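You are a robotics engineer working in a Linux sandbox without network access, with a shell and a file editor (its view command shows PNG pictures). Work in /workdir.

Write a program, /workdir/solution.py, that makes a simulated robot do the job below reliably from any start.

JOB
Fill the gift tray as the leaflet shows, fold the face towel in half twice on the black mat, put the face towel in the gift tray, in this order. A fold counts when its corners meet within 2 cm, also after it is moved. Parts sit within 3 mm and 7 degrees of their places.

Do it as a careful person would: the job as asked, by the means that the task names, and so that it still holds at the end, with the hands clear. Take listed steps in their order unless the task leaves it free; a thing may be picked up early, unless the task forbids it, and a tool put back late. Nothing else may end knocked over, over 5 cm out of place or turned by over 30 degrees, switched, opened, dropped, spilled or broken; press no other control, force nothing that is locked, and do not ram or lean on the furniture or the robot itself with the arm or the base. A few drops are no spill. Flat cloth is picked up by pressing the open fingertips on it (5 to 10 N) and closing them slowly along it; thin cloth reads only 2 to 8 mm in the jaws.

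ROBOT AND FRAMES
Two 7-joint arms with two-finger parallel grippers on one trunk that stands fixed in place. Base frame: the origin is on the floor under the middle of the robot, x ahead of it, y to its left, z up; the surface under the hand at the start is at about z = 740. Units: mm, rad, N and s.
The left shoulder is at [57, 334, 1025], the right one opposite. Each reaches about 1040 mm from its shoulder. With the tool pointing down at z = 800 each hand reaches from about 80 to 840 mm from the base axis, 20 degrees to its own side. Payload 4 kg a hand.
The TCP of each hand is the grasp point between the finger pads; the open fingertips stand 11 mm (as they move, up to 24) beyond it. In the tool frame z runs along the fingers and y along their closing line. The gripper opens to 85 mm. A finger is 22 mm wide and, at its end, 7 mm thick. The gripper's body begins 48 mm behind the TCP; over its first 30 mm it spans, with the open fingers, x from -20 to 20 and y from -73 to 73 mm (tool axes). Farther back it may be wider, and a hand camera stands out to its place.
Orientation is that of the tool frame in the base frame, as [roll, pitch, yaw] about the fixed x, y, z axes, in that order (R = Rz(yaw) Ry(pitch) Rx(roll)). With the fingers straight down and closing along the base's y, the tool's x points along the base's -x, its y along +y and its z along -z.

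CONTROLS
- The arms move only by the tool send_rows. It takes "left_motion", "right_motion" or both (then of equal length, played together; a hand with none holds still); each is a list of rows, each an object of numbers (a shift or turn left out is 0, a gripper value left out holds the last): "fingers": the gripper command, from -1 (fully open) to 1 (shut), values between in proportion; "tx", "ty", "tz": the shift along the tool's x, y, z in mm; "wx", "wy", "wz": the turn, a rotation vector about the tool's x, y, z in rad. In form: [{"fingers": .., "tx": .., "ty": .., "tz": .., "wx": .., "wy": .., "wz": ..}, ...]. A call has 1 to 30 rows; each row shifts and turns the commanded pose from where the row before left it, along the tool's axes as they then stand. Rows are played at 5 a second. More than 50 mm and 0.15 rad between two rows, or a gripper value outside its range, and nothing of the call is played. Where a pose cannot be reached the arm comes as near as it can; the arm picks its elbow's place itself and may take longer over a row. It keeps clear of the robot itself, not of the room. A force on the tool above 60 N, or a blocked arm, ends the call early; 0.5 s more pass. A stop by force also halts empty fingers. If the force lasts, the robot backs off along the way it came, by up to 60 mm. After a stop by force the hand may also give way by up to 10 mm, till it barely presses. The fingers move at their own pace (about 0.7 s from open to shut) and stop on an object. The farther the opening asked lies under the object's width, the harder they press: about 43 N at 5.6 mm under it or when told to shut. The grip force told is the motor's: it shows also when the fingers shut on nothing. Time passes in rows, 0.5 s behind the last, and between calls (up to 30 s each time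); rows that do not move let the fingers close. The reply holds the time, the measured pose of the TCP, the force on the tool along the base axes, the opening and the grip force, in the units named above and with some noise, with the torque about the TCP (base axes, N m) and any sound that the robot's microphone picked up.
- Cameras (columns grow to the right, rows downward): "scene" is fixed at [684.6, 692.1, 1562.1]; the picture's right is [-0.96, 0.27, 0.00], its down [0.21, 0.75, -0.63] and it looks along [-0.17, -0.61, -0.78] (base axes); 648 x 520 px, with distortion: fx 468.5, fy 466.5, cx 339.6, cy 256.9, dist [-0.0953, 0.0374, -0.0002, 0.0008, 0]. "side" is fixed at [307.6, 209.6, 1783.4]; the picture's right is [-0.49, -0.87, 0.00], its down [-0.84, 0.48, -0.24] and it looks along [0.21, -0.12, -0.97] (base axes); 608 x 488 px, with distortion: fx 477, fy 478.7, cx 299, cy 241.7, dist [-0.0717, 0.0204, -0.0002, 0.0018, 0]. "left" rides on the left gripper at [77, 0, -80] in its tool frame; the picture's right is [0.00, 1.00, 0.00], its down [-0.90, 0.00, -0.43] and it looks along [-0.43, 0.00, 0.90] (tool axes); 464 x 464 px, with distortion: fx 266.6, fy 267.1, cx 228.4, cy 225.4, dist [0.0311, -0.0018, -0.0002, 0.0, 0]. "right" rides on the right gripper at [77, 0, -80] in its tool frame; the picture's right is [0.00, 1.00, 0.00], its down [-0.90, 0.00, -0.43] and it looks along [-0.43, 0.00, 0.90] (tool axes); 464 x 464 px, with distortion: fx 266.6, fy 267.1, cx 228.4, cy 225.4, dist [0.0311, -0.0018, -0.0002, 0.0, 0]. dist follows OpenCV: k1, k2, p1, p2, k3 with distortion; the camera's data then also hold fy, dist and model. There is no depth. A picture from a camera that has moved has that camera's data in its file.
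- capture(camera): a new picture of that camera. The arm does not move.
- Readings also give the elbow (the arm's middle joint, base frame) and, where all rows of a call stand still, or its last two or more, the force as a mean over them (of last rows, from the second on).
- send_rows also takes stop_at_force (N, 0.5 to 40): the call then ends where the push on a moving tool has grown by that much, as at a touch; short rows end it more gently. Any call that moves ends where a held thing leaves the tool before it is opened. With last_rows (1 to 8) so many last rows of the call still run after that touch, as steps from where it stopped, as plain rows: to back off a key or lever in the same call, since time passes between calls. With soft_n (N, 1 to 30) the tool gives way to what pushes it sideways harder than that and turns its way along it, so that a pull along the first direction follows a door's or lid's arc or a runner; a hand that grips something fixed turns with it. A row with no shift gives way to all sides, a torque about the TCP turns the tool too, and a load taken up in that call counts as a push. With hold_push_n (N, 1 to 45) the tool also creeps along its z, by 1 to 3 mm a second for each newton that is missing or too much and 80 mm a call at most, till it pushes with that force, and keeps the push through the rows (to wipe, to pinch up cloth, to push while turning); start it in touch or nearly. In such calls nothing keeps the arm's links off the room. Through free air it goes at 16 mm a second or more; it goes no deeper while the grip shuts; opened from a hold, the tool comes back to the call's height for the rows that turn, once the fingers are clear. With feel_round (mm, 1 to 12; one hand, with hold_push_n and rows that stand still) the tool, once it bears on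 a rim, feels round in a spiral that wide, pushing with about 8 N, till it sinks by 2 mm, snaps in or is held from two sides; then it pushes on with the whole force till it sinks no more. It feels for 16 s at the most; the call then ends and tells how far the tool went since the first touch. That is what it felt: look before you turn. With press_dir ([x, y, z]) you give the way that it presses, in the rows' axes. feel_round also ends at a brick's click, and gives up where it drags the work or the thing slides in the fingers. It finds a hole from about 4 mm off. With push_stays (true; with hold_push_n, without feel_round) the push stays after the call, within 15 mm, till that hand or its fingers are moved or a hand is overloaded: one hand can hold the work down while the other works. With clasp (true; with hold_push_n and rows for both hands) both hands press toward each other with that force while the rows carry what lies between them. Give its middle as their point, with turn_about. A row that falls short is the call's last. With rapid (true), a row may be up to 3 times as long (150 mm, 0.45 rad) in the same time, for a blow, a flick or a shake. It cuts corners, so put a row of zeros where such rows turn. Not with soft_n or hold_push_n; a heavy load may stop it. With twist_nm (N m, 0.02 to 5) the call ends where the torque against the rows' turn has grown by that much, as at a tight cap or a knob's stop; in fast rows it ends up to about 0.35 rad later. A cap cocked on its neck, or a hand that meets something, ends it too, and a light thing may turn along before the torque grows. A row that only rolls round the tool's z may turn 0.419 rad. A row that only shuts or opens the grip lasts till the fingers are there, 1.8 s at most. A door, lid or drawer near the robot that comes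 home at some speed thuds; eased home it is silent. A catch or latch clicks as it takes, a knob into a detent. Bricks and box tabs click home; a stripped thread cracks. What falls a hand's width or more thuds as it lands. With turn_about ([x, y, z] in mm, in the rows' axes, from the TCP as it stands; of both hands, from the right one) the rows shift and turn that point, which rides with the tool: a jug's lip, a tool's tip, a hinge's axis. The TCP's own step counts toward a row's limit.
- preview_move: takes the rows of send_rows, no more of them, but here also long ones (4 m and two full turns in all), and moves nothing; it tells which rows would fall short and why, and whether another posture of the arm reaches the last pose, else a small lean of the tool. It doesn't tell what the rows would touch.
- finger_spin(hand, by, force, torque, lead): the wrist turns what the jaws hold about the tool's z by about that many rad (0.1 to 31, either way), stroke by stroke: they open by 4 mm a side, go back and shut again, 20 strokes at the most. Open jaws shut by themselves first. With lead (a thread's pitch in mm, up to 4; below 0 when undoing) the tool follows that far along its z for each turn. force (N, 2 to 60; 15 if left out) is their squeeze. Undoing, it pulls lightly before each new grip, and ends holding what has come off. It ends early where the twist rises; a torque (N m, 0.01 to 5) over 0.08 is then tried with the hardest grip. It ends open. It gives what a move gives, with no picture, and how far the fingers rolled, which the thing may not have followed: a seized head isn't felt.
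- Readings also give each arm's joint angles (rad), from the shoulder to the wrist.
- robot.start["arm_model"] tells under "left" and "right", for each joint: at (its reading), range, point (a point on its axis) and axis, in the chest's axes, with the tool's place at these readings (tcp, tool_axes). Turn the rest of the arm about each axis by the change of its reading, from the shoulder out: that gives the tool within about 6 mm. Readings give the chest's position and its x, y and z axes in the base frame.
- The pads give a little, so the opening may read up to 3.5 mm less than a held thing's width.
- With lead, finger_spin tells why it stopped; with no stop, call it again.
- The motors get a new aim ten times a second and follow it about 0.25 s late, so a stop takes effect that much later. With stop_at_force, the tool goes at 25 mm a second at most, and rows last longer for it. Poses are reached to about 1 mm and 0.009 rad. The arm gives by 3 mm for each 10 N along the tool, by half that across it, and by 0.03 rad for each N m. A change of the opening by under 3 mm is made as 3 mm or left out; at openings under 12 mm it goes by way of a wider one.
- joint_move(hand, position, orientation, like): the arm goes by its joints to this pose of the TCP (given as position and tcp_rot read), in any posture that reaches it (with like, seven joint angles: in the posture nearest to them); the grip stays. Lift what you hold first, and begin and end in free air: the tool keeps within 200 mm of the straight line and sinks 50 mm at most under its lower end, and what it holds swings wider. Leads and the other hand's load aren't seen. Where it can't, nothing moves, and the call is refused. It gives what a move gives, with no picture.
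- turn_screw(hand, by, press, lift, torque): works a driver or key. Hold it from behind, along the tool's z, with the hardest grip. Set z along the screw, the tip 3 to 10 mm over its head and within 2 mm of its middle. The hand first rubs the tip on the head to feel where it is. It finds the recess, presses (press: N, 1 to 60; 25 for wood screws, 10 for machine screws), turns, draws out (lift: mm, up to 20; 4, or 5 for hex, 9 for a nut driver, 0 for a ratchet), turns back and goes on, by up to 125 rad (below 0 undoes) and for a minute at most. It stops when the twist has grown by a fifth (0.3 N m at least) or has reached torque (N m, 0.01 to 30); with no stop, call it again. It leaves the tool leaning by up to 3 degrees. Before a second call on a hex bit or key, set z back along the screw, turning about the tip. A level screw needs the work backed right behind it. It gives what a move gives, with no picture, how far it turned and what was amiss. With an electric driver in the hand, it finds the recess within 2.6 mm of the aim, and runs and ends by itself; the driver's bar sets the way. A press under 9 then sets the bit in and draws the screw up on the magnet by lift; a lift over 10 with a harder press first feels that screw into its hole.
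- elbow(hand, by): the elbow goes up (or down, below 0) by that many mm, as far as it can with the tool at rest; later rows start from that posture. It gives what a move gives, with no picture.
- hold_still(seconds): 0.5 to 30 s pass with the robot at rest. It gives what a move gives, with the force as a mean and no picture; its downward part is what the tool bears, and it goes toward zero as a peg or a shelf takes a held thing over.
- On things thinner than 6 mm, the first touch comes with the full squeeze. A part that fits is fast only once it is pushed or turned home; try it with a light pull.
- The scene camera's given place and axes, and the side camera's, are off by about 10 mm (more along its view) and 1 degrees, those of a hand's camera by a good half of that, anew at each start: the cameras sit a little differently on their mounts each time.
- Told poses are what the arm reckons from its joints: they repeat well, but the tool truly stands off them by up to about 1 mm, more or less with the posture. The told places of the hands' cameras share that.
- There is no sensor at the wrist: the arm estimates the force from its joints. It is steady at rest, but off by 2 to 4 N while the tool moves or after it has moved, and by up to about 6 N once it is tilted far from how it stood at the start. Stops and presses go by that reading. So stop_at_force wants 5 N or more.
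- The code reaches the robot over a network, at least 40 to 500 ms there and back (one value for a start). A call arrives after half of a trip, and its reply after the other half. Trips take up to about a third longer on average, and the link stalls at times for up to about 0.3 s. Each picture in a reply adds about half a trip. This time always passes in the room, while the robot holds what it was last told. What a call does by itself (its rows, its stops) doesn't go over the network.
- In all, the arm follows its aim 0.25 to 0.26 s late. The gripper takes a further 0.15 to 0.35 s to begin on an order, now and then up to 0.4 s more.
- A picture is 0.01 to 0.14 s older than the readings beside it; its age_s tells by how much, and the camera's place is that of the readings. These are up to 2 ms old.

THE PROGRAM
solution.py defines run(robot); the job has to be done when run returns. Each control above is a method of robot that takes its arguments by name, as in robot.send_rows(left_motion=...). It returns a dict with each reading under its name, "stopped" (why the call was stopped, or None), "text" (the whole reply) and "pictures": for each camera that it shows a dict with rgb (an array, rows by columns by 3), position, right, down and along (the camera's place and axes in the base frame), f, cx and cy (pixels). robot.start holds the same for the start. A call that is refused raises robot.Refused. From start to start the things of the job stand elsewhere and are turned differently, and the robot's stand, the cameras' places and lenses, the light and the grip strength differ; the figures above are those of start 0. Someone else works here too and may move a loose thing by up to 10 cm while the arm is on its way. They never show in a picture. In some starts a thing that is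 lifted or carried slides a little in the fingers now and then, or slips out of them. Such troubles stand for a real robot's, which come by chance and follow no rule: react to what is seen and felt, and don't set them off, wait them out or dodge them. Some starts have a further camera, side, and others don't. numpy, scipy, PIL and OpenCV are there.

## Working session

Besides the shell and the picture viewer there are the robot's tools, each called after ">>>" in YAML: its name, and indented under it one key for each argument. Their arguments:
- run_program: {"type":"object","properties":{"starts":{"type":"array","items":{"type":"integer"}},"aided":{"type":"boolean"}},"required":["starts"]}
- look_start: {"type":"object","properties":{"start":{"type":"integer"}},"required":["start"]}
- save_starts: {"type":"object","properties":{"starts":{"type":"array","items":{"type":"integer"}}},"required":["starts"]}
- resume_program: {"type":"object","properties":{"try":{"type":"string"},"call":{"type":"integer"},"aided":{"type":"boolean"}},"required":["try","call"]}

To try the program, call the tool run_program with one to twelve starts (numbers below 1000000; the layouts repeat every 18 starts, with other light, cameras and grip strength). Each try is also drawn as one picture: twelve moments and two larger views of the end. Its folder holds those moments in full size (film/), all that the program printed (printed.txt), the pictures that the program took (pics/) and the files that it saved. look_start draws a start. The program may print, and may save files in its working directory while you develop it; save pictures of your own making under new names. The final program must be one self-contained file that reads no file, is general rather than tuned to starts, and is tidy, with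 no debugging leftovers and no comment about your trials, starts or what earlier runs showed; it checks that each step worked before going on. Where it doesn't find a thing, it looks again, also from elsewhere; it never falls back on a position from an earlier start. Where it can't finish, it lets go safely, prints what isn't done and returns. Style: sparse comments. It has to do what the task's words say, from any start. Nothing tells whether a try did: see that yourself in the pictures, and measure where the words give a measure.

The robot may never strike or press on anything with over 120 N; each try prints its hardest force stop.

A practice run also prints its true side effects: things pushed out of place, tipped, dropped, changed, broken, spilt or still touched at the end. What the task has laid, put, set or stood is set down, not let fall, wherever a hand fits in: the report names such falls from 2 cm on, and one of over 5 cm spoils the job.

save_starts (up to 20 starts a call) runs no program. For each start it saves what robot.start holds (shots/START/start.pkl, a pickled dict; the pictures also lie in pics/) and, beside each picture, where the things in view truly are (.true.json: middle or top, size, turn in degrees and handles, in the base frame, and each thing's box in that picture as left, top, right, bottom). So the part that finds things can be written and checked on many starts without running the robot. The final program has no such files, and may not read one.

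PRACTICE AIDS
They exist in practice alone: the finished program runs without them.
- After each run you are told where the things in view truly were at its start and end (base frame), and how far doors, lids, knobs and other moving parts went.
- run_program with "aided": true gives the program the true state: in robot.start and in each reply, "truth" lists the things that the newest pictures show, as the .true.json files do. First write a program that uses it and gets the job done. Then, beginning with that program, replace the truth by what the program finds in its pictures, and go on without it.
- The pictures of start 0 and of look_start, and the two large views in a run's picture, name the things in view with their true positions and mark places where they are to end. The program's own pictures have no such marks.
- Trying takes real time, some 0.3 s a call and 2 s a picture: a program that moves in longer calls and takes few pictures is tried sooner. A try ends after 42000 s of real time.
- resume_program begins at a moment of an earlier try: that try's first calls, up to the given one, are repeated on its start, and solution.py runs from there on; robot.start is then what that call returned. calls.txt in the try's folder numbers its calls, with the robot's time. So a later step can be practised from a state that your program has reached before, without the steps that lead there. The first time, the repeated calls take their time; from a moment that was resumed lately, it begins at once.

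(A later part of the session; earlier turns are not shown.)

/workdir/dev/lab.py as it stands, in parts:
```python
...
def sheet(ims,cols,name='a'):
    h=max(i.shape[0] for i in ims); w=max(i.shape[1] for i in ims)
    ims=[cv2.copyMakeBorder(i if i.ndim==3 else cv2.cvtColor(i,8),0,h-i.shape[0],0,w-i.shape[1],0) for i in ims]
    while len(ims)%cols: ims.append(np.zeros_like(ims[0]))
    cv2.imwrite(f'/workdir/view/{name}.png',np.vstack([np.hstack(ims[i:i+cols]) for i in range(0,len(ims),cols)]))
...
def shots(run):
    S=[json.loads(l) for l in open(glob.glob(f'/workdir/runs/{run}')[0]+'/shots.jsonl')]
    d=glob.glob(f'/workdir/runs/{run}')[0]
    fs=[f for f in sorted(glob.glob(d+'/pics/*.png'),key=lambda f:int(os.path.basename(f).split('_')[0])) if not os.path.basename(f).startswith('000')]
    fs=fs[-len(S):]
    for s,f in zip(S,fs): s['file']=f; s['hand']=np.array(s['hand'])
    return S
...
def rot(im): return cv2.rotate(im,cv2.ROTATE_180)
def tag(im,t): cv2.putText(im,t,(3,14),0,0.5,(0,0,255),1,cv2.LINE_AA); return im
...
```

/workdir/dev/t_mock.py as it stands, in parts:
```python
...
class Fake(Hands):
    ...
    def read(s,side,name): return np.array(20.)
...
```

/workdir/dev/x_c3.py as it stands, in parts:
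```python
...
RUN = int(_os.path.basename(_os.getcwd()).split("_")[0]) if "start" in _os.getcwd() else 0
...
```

```bash
cd /workdir; cat > dev/t_zoom.py <<'EOF'
# t_zoom.py cx cy crop RUN... : zoom in raw (rotated) pictures
exec(open('/workdir/dev/lab.py').read())
size=int(os.environ.get('SZ',300)); cols=int(os.environ.get('COLS',5))
cx,cy,crop=map(int,sys.argv[1:4]); ims=[]
for run in sys.argv[4:]:
  for s in [s for s in shots(run) if s['side'][0] in os.environ.get('ONLY','l')]:
    im=cv2.getRectSubPix(rot(cv2.imread(s['file'])),(crop,crop),(cx,cy))
    im=(255*(im/255.)**0.6).astype(np.uint8)
    ims.append(tag(cv2.resize(im,(size,size),interpolation=cv2.INTER_CUBIC),f"{run[:3]} {s['t']:.0f}"))
sheet(ims,cols)
EOF
for r in 034 035 036; do grep -v overview runs/${r}_start23/log.txt | cut -c1-150; done; SZ=260 COLS=6 python dev/t_zoom.py 255 275 130 034_start23 035_start23 036_start23
```

```text
 530.2 TEST {'anchor': 0, 'inner': 41, 'opening': 49, 'tilt': 0.33, 'tilt1': 0.33, 'end': 56, 'line': 36} [452.81 -37.5 ] [130.39 182.46] [459 -32 745
 550.8 closing [490.6 -28.2 771.5] [0.01 0.33] 21.4 [ 0.7 -2.   7.7] [468 -37 745] (-1 0 5) (-4 -1 25) (-6 8 29) MAX 10
 553.3 closing [490.6 -25.1 774.7] [0.01 0.34] 7.9 [0.4 3.6 8.6] [468 -38 745] (1 4 13) (-4 3 32) (-4 17 37) MAX 17
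 561.1 hanging [ 490.9   84.7 1033.4] [0.01 0.28] 6.9 [ 0.6 -0.2 -1.2] [421  72 838] (47 3 179) (44 2 196) (42 18 201) MAX 47
 572.9 laid [491.4 -25.4 782.2] [0.01 0.05] 6.9 [-0.9  0.2  6.6] [427  76 754] (39 -114 10) (36 -110 30) (36 -97 32) MAX 120
 577.3 opening [490.7 -47.1 769. ] [0.01 0.05] 56.4 [0.3 2.6 5.8] [427  76 754] (35 -121 -8) (33 -130 2) (35 -123 12) MAX 134
 579.1 released [490.4 -48.8 798.8] [0.   0.05] 56.1 [-0.3  0.2  0. ] [427  76 754] (35 -124 -9) (34 -135 -3) (31 -127 7) MAX 139
 530.1 TEST {'anchor': 0, 'inner': 38, 'opening': 46, 'tilt': 0.35, 'tilt1': 0.35, 'end': 54, 'line': 58} [453.57 -38.27] [130.03 182.93] [459 -32 745
 550.8 closing [513.9 -31.1 771.2] [0.01 0.36] 20.8 [-0.3 -1.   9.2] [465 -39 745] (2 -1 8) (-2 -6 18) (-2 7 29) MAX 13
 553.5 closing [513.6 -30.2 776.3] [0.01 0.36] 7.3 [1.1 3.9 9.3] [465 -39 745] (4 0 12) (-2 -3 27) (-1 9 37) MAX 12
 561.3 hanging [ 515.5   78.4 1034.1] [0.   0.28] 6.9 [-0.1  0.2 -1.5] [446  64 855] (22 3 156) (22 -1 172) (17 14 176) MAX 22
 573.1 laid [514.1 -29.6 780.7] [-0.    0.05] 6.3 [-0.2 -1.2  7.1] [454  77 751] (42 -131 -1) (10 -119 22) (8 -108 29) MAX 138
 578.2 opening [513.6 -53.  771.8] [0.01 0.05] 55.1 [-1.3  0.3  6.2] [454  77 750] (39 -128 -5) (8 -127 -3) (4 -117 9) MAX 134
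 580.0 released [513.  -53.7 801.8] [0.   0.05] 54.8 [ 0.   0.5 -0.4] [454  78 750] (39 -130 -5) (10 -131 -5) (3 -119 3) MAX 136
 530.2 TEST {'anchor': 0, 'inner': 34, 'opening': 42, 'tilt': 0.38, 'tilt1': 0.38, 'end': 52, 'line': 36} [452.81 -37.5 ] [130.39 182.46] [459 -32 745
 550.8 closing [490.9 -32.8 771. ] [0.   0.39] 19.5 [ 0.4 -1.3  7.9] [467 -37 745] (-1 0 6) (-4 -4 16) (-7 7 23) MAX 11
 553.2 closing [490.4 -31.  775.9] [0.01 0.39] 7.3 [1.2 3.5 9.5] [468 -37 745] (4 1 6) (-4 -2 25) (-8 10 29) MAX 15
 561.2 hanging [ 492.3   80.2 1033.3] [0.   0.28] 6.9 [ 0.6  0.1 -1.1] [422  73 836] (47 -1 173) (45 -3 192) (40 14 195) MAX 47
 573.2 laid [490.6 -31.  778.1] [0.   0.05] 6.3 [ 0.  -0.6  6.4] [431  61 754] (35 -102 -1) (32 -100 21) (29 -92 20) MAX 108
 577.6 opening [490.6 -52.1 770.1] [0.   0.06] 53.1 [-0.7  2.1  5.5] [431  61 754] (31 -105 -9) (30 -116 -2) (30 -103 12) MAX 120
 579.4 released [490.1 -52.6 800. ] [0.   0.05] 52.8 [1.1 0.2 0.2] [431  62 754] (30 -107 -9) (29 -120 -4) (26 -109 7) MAX 123
```

View /workdir/view/a.png

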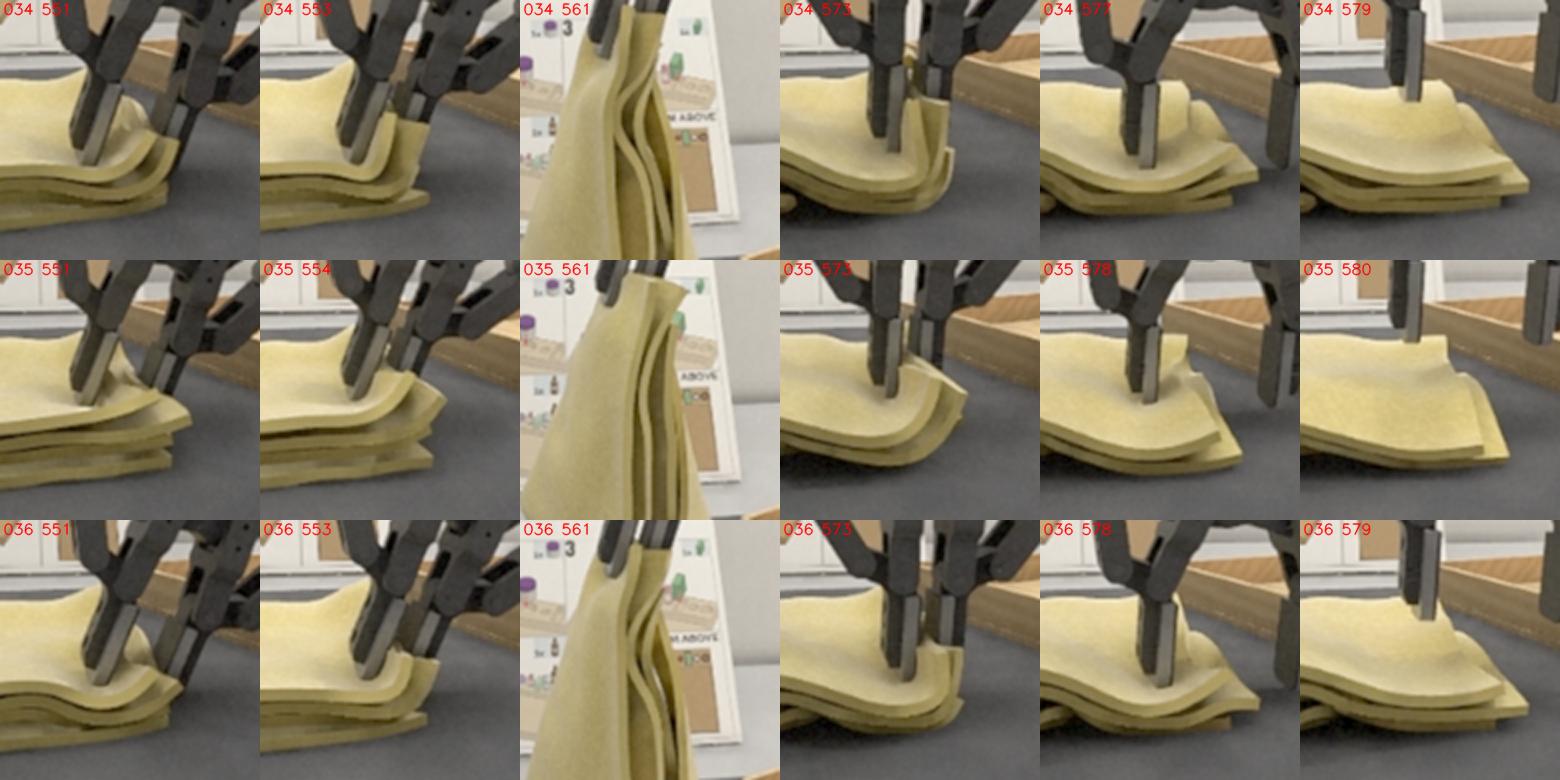

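```bash
cd /workdir
cat src/f_fill.py
```

```text
# ---------------------------------------------------------------- filling the tray

CARRY_Z = 845.0     # of a carried part's lowest point


@dataclass(frozen=True)
class Grip:
    side: str
    hand: np.ndarray
    width: float
    swing: float = 0.0      # the turn about the closing line that stands the part up


def hand_at(place, yaw, lean, sway=0.0):
    """A hand that leans about its closing line and sways across it."""
    return np.r_[place, yaw, lean * heading(yaw) + sway * across(heading(yaw))]


def turned(hand, by, swing=0.0):
    ahead = heading(hand[3])
    return hand_at(hand[:3], hand[3] + by, hand[4:] @ ahead + swing, hand[4:] @ across(ahead))


def cheapest(options):
    return min(options, key=lambda option: option[0], default=(np.inf, None))


class Filler:
    def __init__(self, table):
        self.table, self.hands = table, table.hands
        self.held = self.spot = None

    def fill(self):
        """Put in the parts that are missing, in the leaflet's order, until all are seen to sit."""
        for _ in range(3):
            for part in PARTS:
                self.put_in(part)
            self.table.check_pockets()
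            if len(self.table.filled) == len(PARTS):
                return
        raise Trouble("the parts do not stay in their pockets")

    def put_in(self, part):
        unsure = part in self.table.places and self.table.is_seated(part)
        for _ in range(16):
            if part in self.table.filled:
                return
            try:
                self.advance(part, unsure)
                unsure = not is_upright(self.table.places[part])
            except Trouble as trouble:
                print(f"{part.name}: {trouble}")
                unsure = True
                insist(self.withdraw, part)
        if part not in self.table.filled:
            raise Trouble(f"the {part.name} does not come to sit in its pocket")

    def withdraw(self, part):
        """Bring the hands up after a step has failed, setting down what they still hold."""
        for side in SIDES:
            hands, here = self.hands, self.hands.pose(side)
            if hands.holds(side):
                self.set_aside(side, part)
            elif here[2] < OVER_Z:
                hands.move({side: at_height(here, OVER_Z)}, step=25)

    def advance(self, part, unsure):
        """Take a part one step nearer to its pocket."""
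        table = self.table
        if not unsure:
            table.spot_parts(table.refresh())
        if unsure or part not in table.places:
            table.search(part)
            if table.is_seated(part):
                table.filled.append(part)
                return
        if self.grip_for_pocket(part) is None:
            self.relay(part)
        if (grip := self.grip_for_pocket(part)) is not None:
            self.insert(part, grip)

    # -- choosing a grip

    def cost(self, side, hand, width, part):
        """How awkward a hand's pose is; infinite where it cannot be taken up."""
        if not NEAREST < stretch(side, hand) < REACH:
            return np.inf
        local = gripper_points(width + 20)
        points = to_base(hand, local)
        leeway = np.clip(5 - self.table.border_gap(points, self.table.places.get(part)).min(), 0, 22)
        gap = min(self.table.gap(points, part, leeway).min(), (points[local[:, 2] > 40, 2] - TABLE_Z).min() - 8)
        roll = SIGN[side] * (hand[3] - azimuth(side, hand))
        return np.inf if gap < 1 else 120 / min(gap, 25) + 15 * leeway + 25 * norm(hand[4:]) ** 2 + 0.6 * abs(roll - 1.2)

    def standing_grips(self, side, part, leans, tips):
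        """(cost, grip) for the ways to take a standing part with the fingertips that high up it."""
        q = self.table.places[part]
        ways = [(q[3] + PI / 2, PI, part.box[0]), (q[3], PI, part.box[1])] if part.box else [(0, PI / 12, 2 * part.radius)]
        for (yaw, period, width), lean in product(ways, leans):
            for turn in wrist_yaws(side, q, yaw, period):
                hand = hand_at(to_base(q, (0, 0, tips + tip_length(width))), turn, lean)
                yield self.cost(side, hand, width, part) + 15 * abs(lean), Grip(side, hand, width)

    def fallen_grips(self, side, part):
        """(cost, grip) for the ways to take a fallen part and stand it up, or else only to move it."""
        q = self.table.places[part]
        turn, middle, hull = turn_of(q), part.middle(q), part.hull(q)
        for top in [turn[:, 2], -turn[:, 2], turn[:, 0], -turn[:, 0]] if part.box else [turn[:, 2]]:
            tilt = np.arccos(np.clip(top[2], -1, 1))
            if part.box and tilt > 1.8:
                continue
            swing = tilt - PI / 2 * (tilt > 2.3)
            point = middle - top * (part.height / 2 - min(0.4 * part.height, 28)) * (tilt < 2.3)
            floor = max(self.table.floor_at(point[:2]), hull[:, 2].min())
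            ways = [(swing, swing / 2 + more, 0.0) for more in np.arange(-0.25, 0.26, 0.125)]
            ways += product([0.0], np.arange(-0.75, 0.76, 0.25), [0.0] if part.box else np.arange(-0.5, 0.51, 0.25))
            for yaw, (swing, slant, sway) in product(wrist_yaws(side, middle, angle_of(top), PI / (6 if tilt > 2.9 else 1)), ways):
                sense = np.sign(np.cos(yaw - angle_of(top)) + 1e-6)
                hand = hand_at(point, yaw, -sense * slant, sway)
                width = np.ptp(hull @ turn_of(hand)[:, 1])
                low = to_base(hand, gripper_points(width + 20 * abs(sway)))[:, 2].min()
                hand[:3] = to_base(hand, (0, 0, max(tip_length(width) - 8, (floor + 2 - low) / turn_of(hand)[2, 2])))
                grip = Grip(side, hand, width, sense * swing)
                if (cost := self.cost(side, hand, width, part)) < np.inf:
                    yield cost + self.placing(part, grip)[0] + 90 * (swing == 0), grip

    def grip_for_pocket(self, part):
        """The right hand's grip, if it can take the part straight from above."""
        q = self.table.places[part]
        if not is_upright(q) or abs(q[2] - TABLE_Z) > 8 or stretch("right", pose(q, OVER_Z)) > REACH - 30:
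            return None
        cost, grip = cheapest(option for option in self.standing_grips("right", part, [0.0], part.hold_from)
                              if not part.box or option[1].width == part.box[0])
        return grip if cost < 20 else None

    def free_spot(self, part):
        """Where to stand a part so that both hands can get at it."""
        table = self.table
        spots = Grid(table.mat[:2] + (-165, -300), table.mat[:2] + (130, 260), 12).xy.reshape(-1, 2)
        spots = spots[(np.abs(box_gap(table.mat, MAT_SIZE, spots)) > part.radius + 8)
                      & (box_gap(table.tray, TRAY_SIZE, spots) > 0)]
        room = table.gap(flat(spots, TABLE_Z), part)
        far = np.max([norm(spots - shoulder(side)[:2]) for side in SIDES], 0)
        edge = np.maximum(table.mat[0] - 100 - spots[:, 0], 0)
        return spots[np.argmax(np.minimum(room, 85) - 0.03 * far - np.maximum(far - 640, 0) - 0.1 * edge)]

    def placing(self, part, grip):
        """(cost, hand's pose) to set a part down at the free spot."""
        spot, options = self.spot, []
        for yaw in wrist_yaws(grip.side, spot, grip.hand[3], PI / 8):
            hand = turned(grip.hand, yaw - grip.hand[3], grip.swing)
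            q = carried(self.table.places[part], grip.hand, hand)
            hand[:3] += (part.resting(q, spot, self.table.floor_at(spot)) - q)[:3]
            options.append((self.cost(grip.side, hand, grip.width, part) + abs(yaw - grip.hand[3]), hand))
        return cheapest(options)

    # -- moving a part

    def measure(self, part, grip):
        """Look at a part from the side and then along the grip, and return the grip as it then is."""
        table, side = self.table, grip.side
        before = table.places[part]
        aside = SIGN[side] * (1.4 if SIGN[side] * (grip.hand[3] - azimuth(side, grip.hand)) < 1.4 else -1.4)
        views = table.views_round(side, part.middle(before)[:2], grip.hand[3] + np.array([aside, 0]))
        spins = np.arange(-0.3, 0.31, 0.1) if part.box and is_upright(before) else [0]
        score, q = max((best_shift(views, part, before + [0, 0, 0, spin, 0, 0], 21, 3) for spin in spins),
                       key=lambda item: item[0])
        if is_upright(q) and abs(q[2] - TABLE_Z) < 4:
            q[2] = table.floor_at(q[:2])
        q, share = max((fit_part(views, part, start) for start in (before, best_shift(views, part, q, 3, 1)[1])),
                       key=lambda item: item[1])
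        last = min(best_shift(views[-1:], part, q, 3, 3)[0], best_shift(views, part, q, 3, 3)[0])
        log("measure", side, part.name, score, share, last, q, error(part, q))  #D
        if share < 0.3 or last < 0.12:
            raise Trouble("it is not where it was")
        table.places[part] = q
        shift = part.middle(q) - part.middle(before)
        spin = q[3] - before[3] if is_upright(q) else 0.0
        return replace(grip, hand=turned(grip.hand + np.r_[shift, 0, 0, 0], spin))

    def take(self, part, grip):
        """Close the fingers on a part. It is then noted where it is in the hand."""
        side, hands, q = grip.side, self.hands, self.table.places[part]
        fingers = to_base(grip.hand, gripper_points(grip.width + 20))[:, 2].min()
        over = raised(grip.hand, part.hull(q)[:, 2].max() + 10 - fingers)
        hands.move({side: [at_height(grip.hand, max(OVER_Z, over[2])), over]}, {side: grip.width + 20})
        if hands.move({side: grip.hand}, step=5, stop_at_force=7):
            raise Trouble("something is in the fingers' way")
        hands.settle(side, grip.hand)
        hands.grip({side: 0})
        log("   took", hands.width(side), hands.read(side, "grip_force"))  #D
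        if abs(hands.width(side) - grip.width + 1) > (3.5 if is_upright(q) else 9):
            hands.grip({side: min(grip.width + 25, OPEN)})
            raise Trouble("the fingers did not close on it")
        self.held = carried(q, hands.pose(side), np.zeros(6))
        if not part.box or is_upright(q):
            self.held[1] -= part.middle(self.held)[1]

    def held_pose(self, side):
        return carried(self.held, np.zeros(6), self.hands.pose(side))

    def carry(self, side, part, goal):
        """Lift the held part, take it across and bring it down to the hand's goal."""
        hands = self.hands
        drop = max(-part.hull(carried(self.held, np.zeros(6), q * [0, 0, 0, 1, 1, 1]))[:, 2].min()
                   for q in (hands.pose(side), goal))
        try:
            hands.travel({side: goal}, CARRY_Z + drop)
            test_drop(self, side, part)  #D
        except Slip:
            self.table.places[part] = pose(hands.pose(side), TABLE_Z)
            raise

    def set_down(self, side, part, goal):
        hands, width = self.hands, self.hands.width(side)
        self.carry(side, part, raised(goal, 22))
        hands.move({side: raised(goal, -12)}, step=3.5, stop_at_force=5)
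        log("   down", hands.pose(side) - goal)  #D
        q = self.held_pose(side)
        hands.grip({side: width + 20}, 2)
        hands.move({side: at_height(hands.pose(side), OVER_Z)}, step=25)
        xy = part.middle(q)[:2]
        if part.box and abs(turn_of(q)[2, 1]) < 0.2:
            q = pose(xy, 0, angle_of(turn_of(q)[:, 1]) - PI / 2)
        self.table.places[part] = pose(xy, self.table.floor_at(xy), q[3]) if is_upright(q) else q

    def set_aside(self, side, part):
        self.table.places[part], self.spot = self.held_pose(side), self.free_spot(part)
        goal = self.placing(part, Grip(side, self.hands.pose(side), self.hands.width(side)))[1]
        try:
            self.table.make_room(side, goal)
            self.set_down(side, part, goal)
        except Slip as slip:
            print(f"{part.name}: {slip}")

    def relay(self, part):
        """Stand a part where the right hand can take it from above."""
        self.spot = self.free_spot(part)
        if is_upright(self.table.places[part]):
            options = [option for side in SIDES for option in
                       self.standing_grips(side, part, np.arange(-0.6, 0.61, 0.1), max(20, part.height - 58))]
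        else:
            options = [option for side in SIDES for option in self.fallen_grips(side, part)]
        cost, grip = cheapest(options)
        log("relay", part.name, cost, grip and (grip.side, grip.hand, grip.swing))  #D
        if cost == np.inf:
            raise Trouble("neither hand can get at it")
        self.table.make_room(grip.side, self.spot)
        grip = self.measure(part, grip)
        goal = self.placing(part, grip)[1]
        self.take(part, grip)
        self.set_down(grip.side, part, goal)

    def pocket_yaw(self, part):
        """The hand's yaw over a pocket: jaws across the row, and if it may be, the camera over the empty ones."""
        pocket = self.table.pocket(part)

        def cost(yaw):
            hand = pose(pocket, pocket[2] + part.hold_from + 22, yaw)
            gap = self.table.border_gap(to_base(hand, gripper_points(50))).min()
            return max(25 - gap, 0) + 5 * (np.cos(yaw - pocket[3] - PI / 2) < 0)

        return min(wrist_yaws("right", pocket, pocket[3] + PI / 2, PI), key=cost)

    def over_pocket(self, part, height):
        """The right hand's pose that holds the part's foot that high over the floor of its pocket."""
        pocket = self.table.pocket(part)
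        hand = np.r_[0, 0, 0, self.pocket_yaw(part), pocket[4:]]
        hand[:3] = to_base(pocket, (0, 0, height)) - to_base(hand, self.held[:3])
        return hand

    def aim(self, part):
        """Look at the held part and the tray. False if the tray is not where the hand is."""
        view, q = self.hands.look("right"), self.held_pose("right")
        log("   held", error(part, q))  #D
        hull = part.hull(q)
        before = self.table.pocket(part)
        seen = self.table.follow_tray(view, [np.vstack([hull, hull - (0, 0, 6)])])
        return seen and norm(self.table.pocket(part)[:2] - before[:2]) < 4

    def approach(self, part):
        """Bring the held part just over its pocket."""
        for _ in range(3):
            self.table.make_room("right", self.table.pocket(part))
            self.carry("right", part, self.over_pocket(part, CARRY_Z - self.table.pocket(part)[2]))
            if self.aim(part):
                self.hands.move({"right": self.over_pocket(part, POCKET_DEPTH + 14)}, step=25)
                return self.hands.settle("right", self.over_pocket(part, POCKET_DEPTH + 10))
            self.table.find_tray_again()
        raise Trouble("the tray does not stay in its place")

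    def sink(self, part):
        """Lower the held part until it bears on something, and return its height over the pocket's floor."""
        here, home = self.hands.pose("right"), self.over_pocket(part, 0)
        self.hands.move({"right": at_height(here, home[2] - 7)}, step=3, stop_at_force=6)
        log("   in", self.hands.pose("right") - home, self.hands.read("right", "ft_force"))  #D
        return self.hands.pose("right")[2] - home[2]

    def insert(self, part, grip):
        table, hands = self.table, self.hands
        self.take(part, self.measure(part, grip))
        for feel in (False, True):
            self.approach(part)
            height = self.sink(part)
            if feel and height > 14:
                hands.play({"right": [hands.pose("right")] * 5}, hold_push_n=8, feel_round=4)
                height = self.sink(part)
            if -5 < height <= 14:
                break
        else:
            raise Trouble("it does not go into its pocket")
        hands.grip({"right": grip.width + 14}, 2)
        hands.move({"right": at_height(hands.pose("right"), OVER_Z)}, step=25)
        table.places[part] = table.pocket(part)
        view = hands.look("right")
        table.follow_tray(view, [part.hull(table.places[part])])
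        if not table.sits(part, [view]):
            raise Trouble("it does not sit in its pocket")
        table.filled.append(part)
```

```bash
cd /workdir && cut -c1-210 runs/030_start27/log.txt | awk 'NR<=75' | tail -n +8
```

```text
  29.3 spot face cream jar 0.79 [434.17 268.99 740.     0.     0.     0.  ] err [-0.8 -0.  -0.5] tilt 0
  29.3 spot lip balm 0.8 [337.31 302.91 740.     0.     0.     0.  ] err [-1.7 -2.1  0.1] tilt 0
  29.3 spot wrapped soap 0.86 [234.99  42.27 740.     1.57   0.     0.  ] err [ 1.  -0.7  0. ] tilt 0 dyaw -6.0
  29.3 spot roll-on perfume 0.59 [587.45 323.86 740.     0.     0.     0.  ] err [ 1.4  0.9 -0.2] tilt 0
  29.3 spot serum bottle 0.55 [238.92 320.62 740.     0.     0.     0.  ] err [-2.1 -0.4 -1. ] tilt 0
  29.3 relay face cream jar 4.81 ('left', array([434.17, 268.99, 781.57,   1.05,  -0.  ,  -0.  ]), 0.0)
  40.4 measure left face cream jar 0.98 0.73 0.98 [433.45 269.5  740.    -0.     0.    -0.  ] err [-1.6  0.5 -0.5] tilt 0
  47.5    took 42.5 39.9
  53.2    down [-0.62  0.22  0.03 -0.    0.   -0.  ]
  67.2 measure right face cream jar 0.97 0.66 0.96 [332.24 -29.8  742.     0.     0.    -0.  ] err [ 1.2  0.2 -0.5] tilt 0
  76.1    took 42.8 39.9
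  79.7    held err [ 1.2  0.  -0.3] tilt 0
  79.7 tray [ 443.88 -301.84  770.      3.1     0.      0.  ] 0.8 err [0.9 0.2 0. ] 0.6
  86.5    in [ 0.25 -0.   -0.08  0.    0.    0.  ] [0.  0.  1.6]
  90.1 tray [ 443.71 -301.84  770.      3.1     0.      0.  ] 0.85 err [0.7 0.2 0. ] 0.6
  90.1    sits 0.77 0.37 err [ 0.2 -0.6 -0.3] tilt 0
  93.6 tray [ 443.81 -301.35  770.      3.1     0.      0.  ] 0.86 err [0.8 0.7 0. ] 0.7
  93.6 spot lip balm 0.82 [337.31 302.91 740.     0.     0.     0.  ] err [-1.7 -2.1  0.1] tilt 0
  93.6 spot wrapped soap 0.86 [235.1   42.04 740.     1.57   0.     0.  ] err [ 1.1 -1.   0. ] tilt 0 dyaw -6.0
  93.6 spot roll-on perfume 0.64 [587.45 323.86 740.     0.     0.     0.  ] err [ 1.4  0.9 -0.2] tilt 0
  93.6 spot serum bottle 0.53 [235.9  320.93 740.     0.     0.     0.  ] err [-5.1 -0.1 -1. ] tilt 0
  93.6 relay lip balm 4.99 ('left', array([337.31, 302.91, 783.87,   0.79,  -0.  ,  -0.  ]), 0.0)
 104.1 measure left lip balm 0.96 0.57 0.96 [338.26 305.44 740.     0.    -0.     0.  ] err [-0.7  0.4  0.2] tilt 0
 113.5    took 17.6 39.6
 119.2    down [-0.62  0.32 -0.67 -0.    0.    0.  ]
 132.6 measure right lip balm 0.95 0.76 0.96 [332.59 -29.64 742.    -0.01   0.    -0.  ] err [0.6 0.4 0.2] tilt 0
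 141.5    took 18.0 39.4
 144.4 STOP stopped in row 11 (right hand): the held thing left the tool; the commanded pose is now the measured one
 144.4 TEXT heard: thud
 144.4 PRINT lip balm: it slipped out of the fingers
 148.1 tray [ 443.98 -301.57  770.      3.1     0.      0.  ] 0.86 err [1.  0.4 0. ] 0.7
 148.1   sighting 0.74 [ 365.65 -141.15] err [-0.4 -5.2 -0.1] tilt 90
 161.5    stances 0.75/89@-89 0.74/91@91 0.28/55@133 0.21/69@2 0.23/57@-138 0.17/61@-177 0.21/84@-46
 161.5 examine lip balm [ 365.65 -141.15] 0.75 [ 364.95 -103.77  752.84   -0.     -0.02    1.55] err [-0.6 -0.9  2.4] tilt 90
 161.5 relay lip balm 48.14 ('right', array([ 365.6 , -150.57,  769.38,   -1.56,   -0.01,    0.9 ]), np.float64(1.5525718494778429))
 182.2 measure right lip balm 0.96 0.68 0.97 [ 365.34 -102.54  752.56   -0.     -0.04    1.6 ] err [0.2 0.3 0.6] tilt 90
 191.8    took 17.6 40.1
 198.5 STOP stopped in row 12 (right hand): the held thing left the tool; the commanded pose is now the measured one
 198.5 TEXT heard: thud
 198.5 PRINT lip balm: it slipped out of the fingers
 202.9 tray [ 441.73 -301.64  770.      3.1     0.      0.  ] 0.83 err [-1.3  0.4  0. ] 0.7
 202.9   sighting 0.44 [426.41 -76.7 ] err [-8.6 17.3 -0.1] tilt 90
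 216.2    stances 0.75/90@115 0.77/90@-64 0.39/37@140 0.04/67@-112 0.19/62@0 0.23/62@-155 0.10/89@159
 216.2 examine lip balm [426.41 -76.7 ] 0.77 [420.08 -64.68 752.61   0.39  -0.68   1.41] err [-0.5 -0.5  1.7] tilt 90
 216.2 relay lip balm 48.21 ('right', array([ 440.79, -107.49,  769.07,   -1.12,   -0.4 ,    0.82]), np.float64(1.5680209154177336))
 237.3 measure right lip balm 0.97 0.71 0.97 [420.2  -64.27 751.09   0.39  -0.68   1.42] err [-0.5 -0.2 -0.1] tilt 90
 245.6    took 18.0 40.0
 253.7    down [ 0.38  0.07 -0.58  0.   -0.   -0.  ]
 266.2 measure right lip balm 0.97 0.71 0.97 [332.12 -28.86 742.     1.57  -0.    -0.  ] err [1.1 0.1 0.1] tilt 0
 275.2    took 18.0 39.9
 278.8    held err [ 0.2 -0.8  0.4] tilt 0
 278.8 tray [ 443.31 -301.34  770.      3.1     0.      0.  ] 0.86 err [ 0.3  0.7 -0. ] 0.6
 286.6    in [-0.07 -0.66  0.09 -0.   -0.    0.  ] [-0.6 -1.3  1.9]
 290.2 tray [ 443.53 -301.32  770.      3.1     0.      0.  ] 0.88 err [ 0.5  0.7 -0. ] 0.6
 290.2    sits 0.67 0.0 err [0.9 0.2 0.4] tilt 0
 293.7 tray [ 442.36 -301.34  770.      3.1     0.      0.  ] 0.85 err [-0.6  0.7 -0. ] 0.7
 293.7 spot wrapped soap 0.77 [234.95  42.38 740.     1.57   0.     0.  ] err [ 1.  -0.6  0. ] tilt 0 dyaw -6.0
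 293.7 spot roll-on perfume 0.62 [587.45 323.86 740.     0.     0.     0.  ] err [ 1.4  0.9 -0.2] tilt 0
 293.7 spot serum bottle 0.55 [238.65 321.11 740.     0.     0.     0.  ] err [-2.4  0.1 -1. ] tilt 0
 303.2 measure right wrapped soap 0.98 0.67 0.98 [234.51  43.18 740.     1.67   0.     0.  ] err [ 0.5  0.2 -0. ] tilt 0 dyaw -0.1
 312.3    took 50.0 39.4
 315.2 STOP stopped in row 12 (right hand): the held thing left the tool; the commanded pose is now the measured one
 315.2 TEXT heard: thud
 315.2 PRINT wrapped soap: it slipped out of the fingers
 318.6 tray [ 442.03 -301.53  769.99    3.1     0.      0.  ] 0.83 err [-1.   0.5 -0. ] 0.7
 318.6   sighting 0.75 [ 276.84 -119.34] err [-3.2 -0.3  0. ] tilt 0 dyaw -3.0
 332.0    stances 0.79/1@39 0.44/57@141 0.29/62@-24 0.40/8@-21 0.37/71@57 0.27/62@27 0.30/66@-120
 332.0 examine wrapped soap [ 276.84 -119.34] 0.79 [ 279.06 -119.39  743.47    0.84   -0.02   -0.01] err [-0.6 -0.1  1.5] tilt 0 dyaw 0.4
```

```bash
cd /workdir && cut -c1-170 runs/030_start27/log.txt | tail -n +76 | grep -vE "tray \[|spot |stances|sighting|TEXT heard" | awk '!/neither|relay roll-on perfume inf/ || ++n<4' | head -60; grep -n -B3 -m1 "miss \[ *-\?[0-9][0-9]" runs/030_start27/moves.txt | head -0; awk '$2>900' runs/030_start27/moves.txt | grep -E "right \[2[0-9][0-9]" | head -8 | cut -c1-200
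```

```text
 350.3 measure right wrapped soap 0.98 0.8 0.99 [ 280.08 -118.6   742.      0.82    0.     -0.  ] err [ 0.1  0.4 -0. ] tilt 0 dyaw -1.0
 357.2    took 50.0 40.0
 360.0    held err [1.2 1.  0.1] tilt 0 dyaw -0.7
 367.7    in [ 0.15  0.11 -0.23  0.   -0.   -0.  ] [-0.9 -1.3  0.6]
 371.2    sits 0.8 0.0 err [ 0.4 -0.   0.2] tilt 0 dyaw -0.4
 374.6 relay roll-on perfume 4.87 ('left', array([587.45, 323.86, 785.18,   1.31,  -0.  ,  -0.  ]), 0.0)
 385.3 measure left roll-on perfume 0.67 0.54 0.64 [585.32 323.89 740.    -0.    -0.     0.  ] err [-0.7  0.9 -0.2] tilt 0
 395.9    took 21.6 39.6
 402.2    down [ 0.88 -0.48  1.22  0.   -0.   -0.  ]
 415.6 measure right roll-on perfume 0.68 0.62 0.6 [320.62 -19.57 742.     0.01  -0.    -0.  ] err [ 0.6  0.4 -0.3] tilt 0
 424.8    took 21.6 40.3
 427.9 STOP stopped in row 13 (right hand): the held thing left the tool; the commanded pose is now the measured one
 427.9 PRINT roll-on perfume: it slipped out of the fingers
 445.4 examine roll-on perfume [ 326.19 -159.  ] 0.42 [ 316.73 -120.35  747.74    0.39   -0.21    1.15] err [-2.8 12.7 -4.6] tilt 66
 483.4 examine roll-on perfume [ 331.26 -141.2 ] 0.37 [ 317.35 -134.68  752.71    0.39   -0.39    1.06] err [3.8 0.6 1.7] tilt 66
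 526.9 examine roll-on perfume [ 433.05 -468.99] 0.5 [ 422.88 -505.94  739.57    0.     -0.     -0.1 ] err [  97.  -333.1   11.1] tilt 66
 526.9 relay roll-on perfume inf ('left', array([ 423.01, -502.09,  785.18,   -1.05,   -0.3 ,    0.52]), 0.0)
 526.9 PRINT roll-on perfume: neither hand can get at it
 553.6 examine roll-on perfume [ 423.01 -502.09] 0.45 [ 422.63 -506.5   737.91    0.     -0.03   -0.09] err [  97.8 -333.8    9.5] tilt 66
 593.3 examine roll-on perfume [ 320.27 -143.75] 0.41 [ 315.58 -126.07  758.17    0.39   -0.36    1.36] err [-0.3  5.  -3.4] tilt 66
 629.3 examine roll-on perfume [ 433.08 -468.43] 0.47 [ 422.67 -506.01  739.05   -0.     -0.01   -0.1 ] err [  96.9 -333.2   10.6] tilt 66
 629.3 relay roll-on perfume inf ('left', array([ 422.91, -502.19,  785.18,   -1.05,   -0.3 ,    0.52]), 0.0)
 657.2 examine roll-on perfume [ 422.91 -502.19] 0.45 [ 422.59 -506.21  737.48    0.     -0.02   -0.09] err [  97.6 -333.7    9.1] tilt 66
 685.0 examine roll-on perfume [ 423.56 -502.67] 0.49 [ 422.28 -505.97  737.41    0.     -0.07    0.04] err [  99.1 -338.4    9. ] tilt 66
 712.8 examine roll-on perfume [ 422.08 -504.4 ] 0.44 [ 422.96 -506.53  737.99    0.      0.02   -0.06] err [  96.1 -335.     9.7] tilt 66
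 752.7 examine roll-on perfume [ 320.29 -144.08] 0.39 [ 316.96 -135.24  752.33    0.39   -0.44    0.98] err [5.3 1.9 3.3] tilt 66
 797.2 examine roll-on perfume [ 319.87 -168.72] 0.39 [ 314.2  -125.35  760.06    0.39   -0.39    1.37] err [-1.   5.8 -2.3] tilt 66
 820.3 examine roll-on perfume [ 430.29 -467.98] 0.4 [ 422.46 -504.82  739.15   -0.      0.04    0.06] err [  94.8 -338.2   10.8] tilt 66
 853.1 PRINT roll-on perfume: it is not to be seen
 873.3 examine roll-on perfume [ 422.08 -501.4 ] 0.47 [ 423.02 -506.59  737.55    0.     -0.02   -0.1 ] err [  97.9 -333.7    9.1] tilt 66
 900.4 examine roll-on perfume [ 423.91 -502.71] 0.46 [ 422.84 -506.64  737.14    0.     -0.04   -0.07] err [  98.3 -334.7    8.8] tilt 66
 927.8 examine roll-on perfume [ 424.31 -503.69] 0.47 [ 422.57 -506.31  737.76    0.     -0.07    0.04] err [  99.3 -338.8    9.4] tilt 66
 955.2 examine roll-on perfume [ 422.3  -501.85] 0.43 [ 423.41 -506.29  737.43    0.      0.08   -0.02] err [  94.1 -336.7    9. ] tilt 66
 973.9 examine roll-on perfume [ 326.2  -159.03] 0.4 [ 317.07 -134.82  751.86    0.39   -0.42    0.98] err [4.7 2.1 3. ] tilt 66
1017.6 examine roll-on perfume [ 332.05 -141.94] 0.28 [ 320.41 -151.24  766.66    0.39   -0.57    1.58] err [  7.7 -19.4  -5.8] tilt 66
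1053.8 examine roll-on perfume [ 432.41 -465.45] 0.49 [ 421.41 -505.14  738.45    0.     -0.04   -0.07] err [  96.8 -333.4   10.1] tilt 66
1081.1 examine roll-on perfume [ 419.83 -502.45] 0.47 [ 421.32 -505.12  736.32    0.     -0.08    0.04] err [  98.4 -337.8    7.9] tilt 66
1107.8 examine roll-on perfume [ 421.45 -503.8 ] 0.41 [ 422.09 -505.46  737.79   -0.      0.01    0.09] err [  95.7 -340.2    9.4] tilt 66
1147.5 examine roll-on perfume [ 319.15 -143.86] 0.44 [ 315.36 -111.34  743.29    0.39   -0.2     1.14] err [-4.3 21.8 -8.8] tilt 66
1182.9 examine roll-on perfume [ 432.31 -469.34] 0.45 [ 422.16 -505.54  739.53    0.     -0.     -0.09] err [  96.3 -332.8   11.1] tilt 66
1209.3 examine roll-on perfume [ 314.86 -173.78] 0.52 [ 318.1  -133.7   752.35    0.39   -0.27    1.18] err [ 0.5 -0.9 -1.6] tilt 66
1209.3 relay roll-on perfume 36.97 ('right', array([ 326.01, -167.93,  775.14,   -1.34,   -0.14,    0.59]), np.float64(1.2102365480278416))
1230.6 measure right roll-on perfume 0.72 0.69 0.66 [ 319.8  -133.47  751.13    0.39   -0.21    1.15] err [ 0.3 -0.5 -1.4] tilt 66
1240.8    took 22.0 39.8
1247.4    down [ 0.27 -0.35 -0.31  0.    0.    0.  ]
1258.3 measure right roll-on perfume 0.67 0.71 0.57 [320.31 -18.57 742.     0.82  -0.    -0.  ] err [ 0.3  0.4 -0.2] tilt 0
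1267.0    took 21.6 39.4
1268.9 STOP stopped in row 8 (right hand): the held thing left the tool; the commanded pose is now the measured one
1268.9 PRINT roll-on perfume: it slipped out of the fingers
1285.2 examine roll-on perfume [321.16 -72.42] 0.66 [322.21 -68.71 743.84  -0.    -0.01  -0.01] err [-0.5 -0.4  1.6] tilt 0
1305.7 measure right roll-on perfume 0.7 0.71 0.57 [323.5  -68.52 742.    -0.     0.    -0.  ] err [ 0.5 -0.5 -0.2] tilt 0
1312.2    took 21.6 39.8
1315.4    held err [ 1.  -0.8 -0.1] tilt 0
1322.1    in [-0.06 -0.24 -0.05 -0.   -0.    0.  ] [-0.6 -1.2  1. ]
1325.8    sits 0.78 0.46 err [ 0.9 -0.3 -0. ] tilt 0
1329.3 relay serum bottle 5.37 ('right', array([242.2 , 323.91, 791.29,   1.05,  -0.  ,  -0.  ]), 0.0)
1338.9 TEXT right hand out of reach, approached as far as the arm can: row 16 (row 16: the arm would meet the other arm; short by 40.0 mm and 0.017 rad)
1338.9 PRINT serum bottle: the right hand fell short of its aim
1354.7 TEXT right hand out of reach, approached as far as the arm can: row 5 (row 5: the arm would meet the other arm; short by 4.0 mm and 0.07 rad)
1355.7 TEXT right hand out of reach, approached as far as the arm can: row 1 (row 1: the arm would meet the other arm; short by 4.0 mm and 0.122 rad)
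535 1258.3 right [266.5   -4.6  915.1   -0.26  -0.    -0.  ] miss [-0.56 -0.31  0.1   0.   -0.   -0.  ] w 85.1 0.1 F [0.9, -0.6, 0.2] j7 1.223 {} 
557 1305.7 right [274.1  -41.   914.8   -0.53  -0.     0.  ] miss [-0.73 -0.06 -0.2  -0.   -0.    0.  ] w 85.1 0.1 F [0.2, -1.4, 0.0] j7 1.286 {} 
576 1338.9 right [212.5  264.2  948.6   -0.31   0.    -0.  ] miss [ 21.92 -78.72  13.6    0.05   0.    -0.  ] w 85.1 0.1 F [-1.9, -1.7, -0.1] j7 1.258 {} 
581 1352.9 right [207.1 274.5 913.9   1.    0.   -0. ] miss [ 0.27 -0.36 -1.1  -0.    0.   -0.  ] w 85.1 0.1 F [-1.5, -2.0, -0.5] j7 2.466 {} 
583 1354.7 right [203.7  301.3  921.5    0.43   0.     0.01] miss [  6.03 -59.23 -13.5    1.23  -0.01  -0.04] w 85.1 0.0 F [-0.6, -3.0, -0.9] j7 1.967 {} 
585 1355.7 right [203.7  301.2  921.8    0.44   0.     0.01] miss [-82.11 -43.96 -13.2    3.13  -0.02  -0.06] w 85.1 0.1 F [-0.5, -3.1, -1.2] j7 1.969 {} 
590 1369.1 right [210.7 275.1 915.1   1.    0.    0. ] miss [ 1.71  0.17  0.1  -0.    0.    0.  ] w 85.1 0.0 F [-1.2, -1.5, 0.6] j7 2.475 {} 
592 1371.7 right [206.5  302.3  922.5    0.42   0.01   0.02] miss [  6.39 -58.34 -12.5    1.21  -0.    -0.03] w 85.1 0.0 F [-0.7, -1.0, -0.7] j7 1.958 {} 
```

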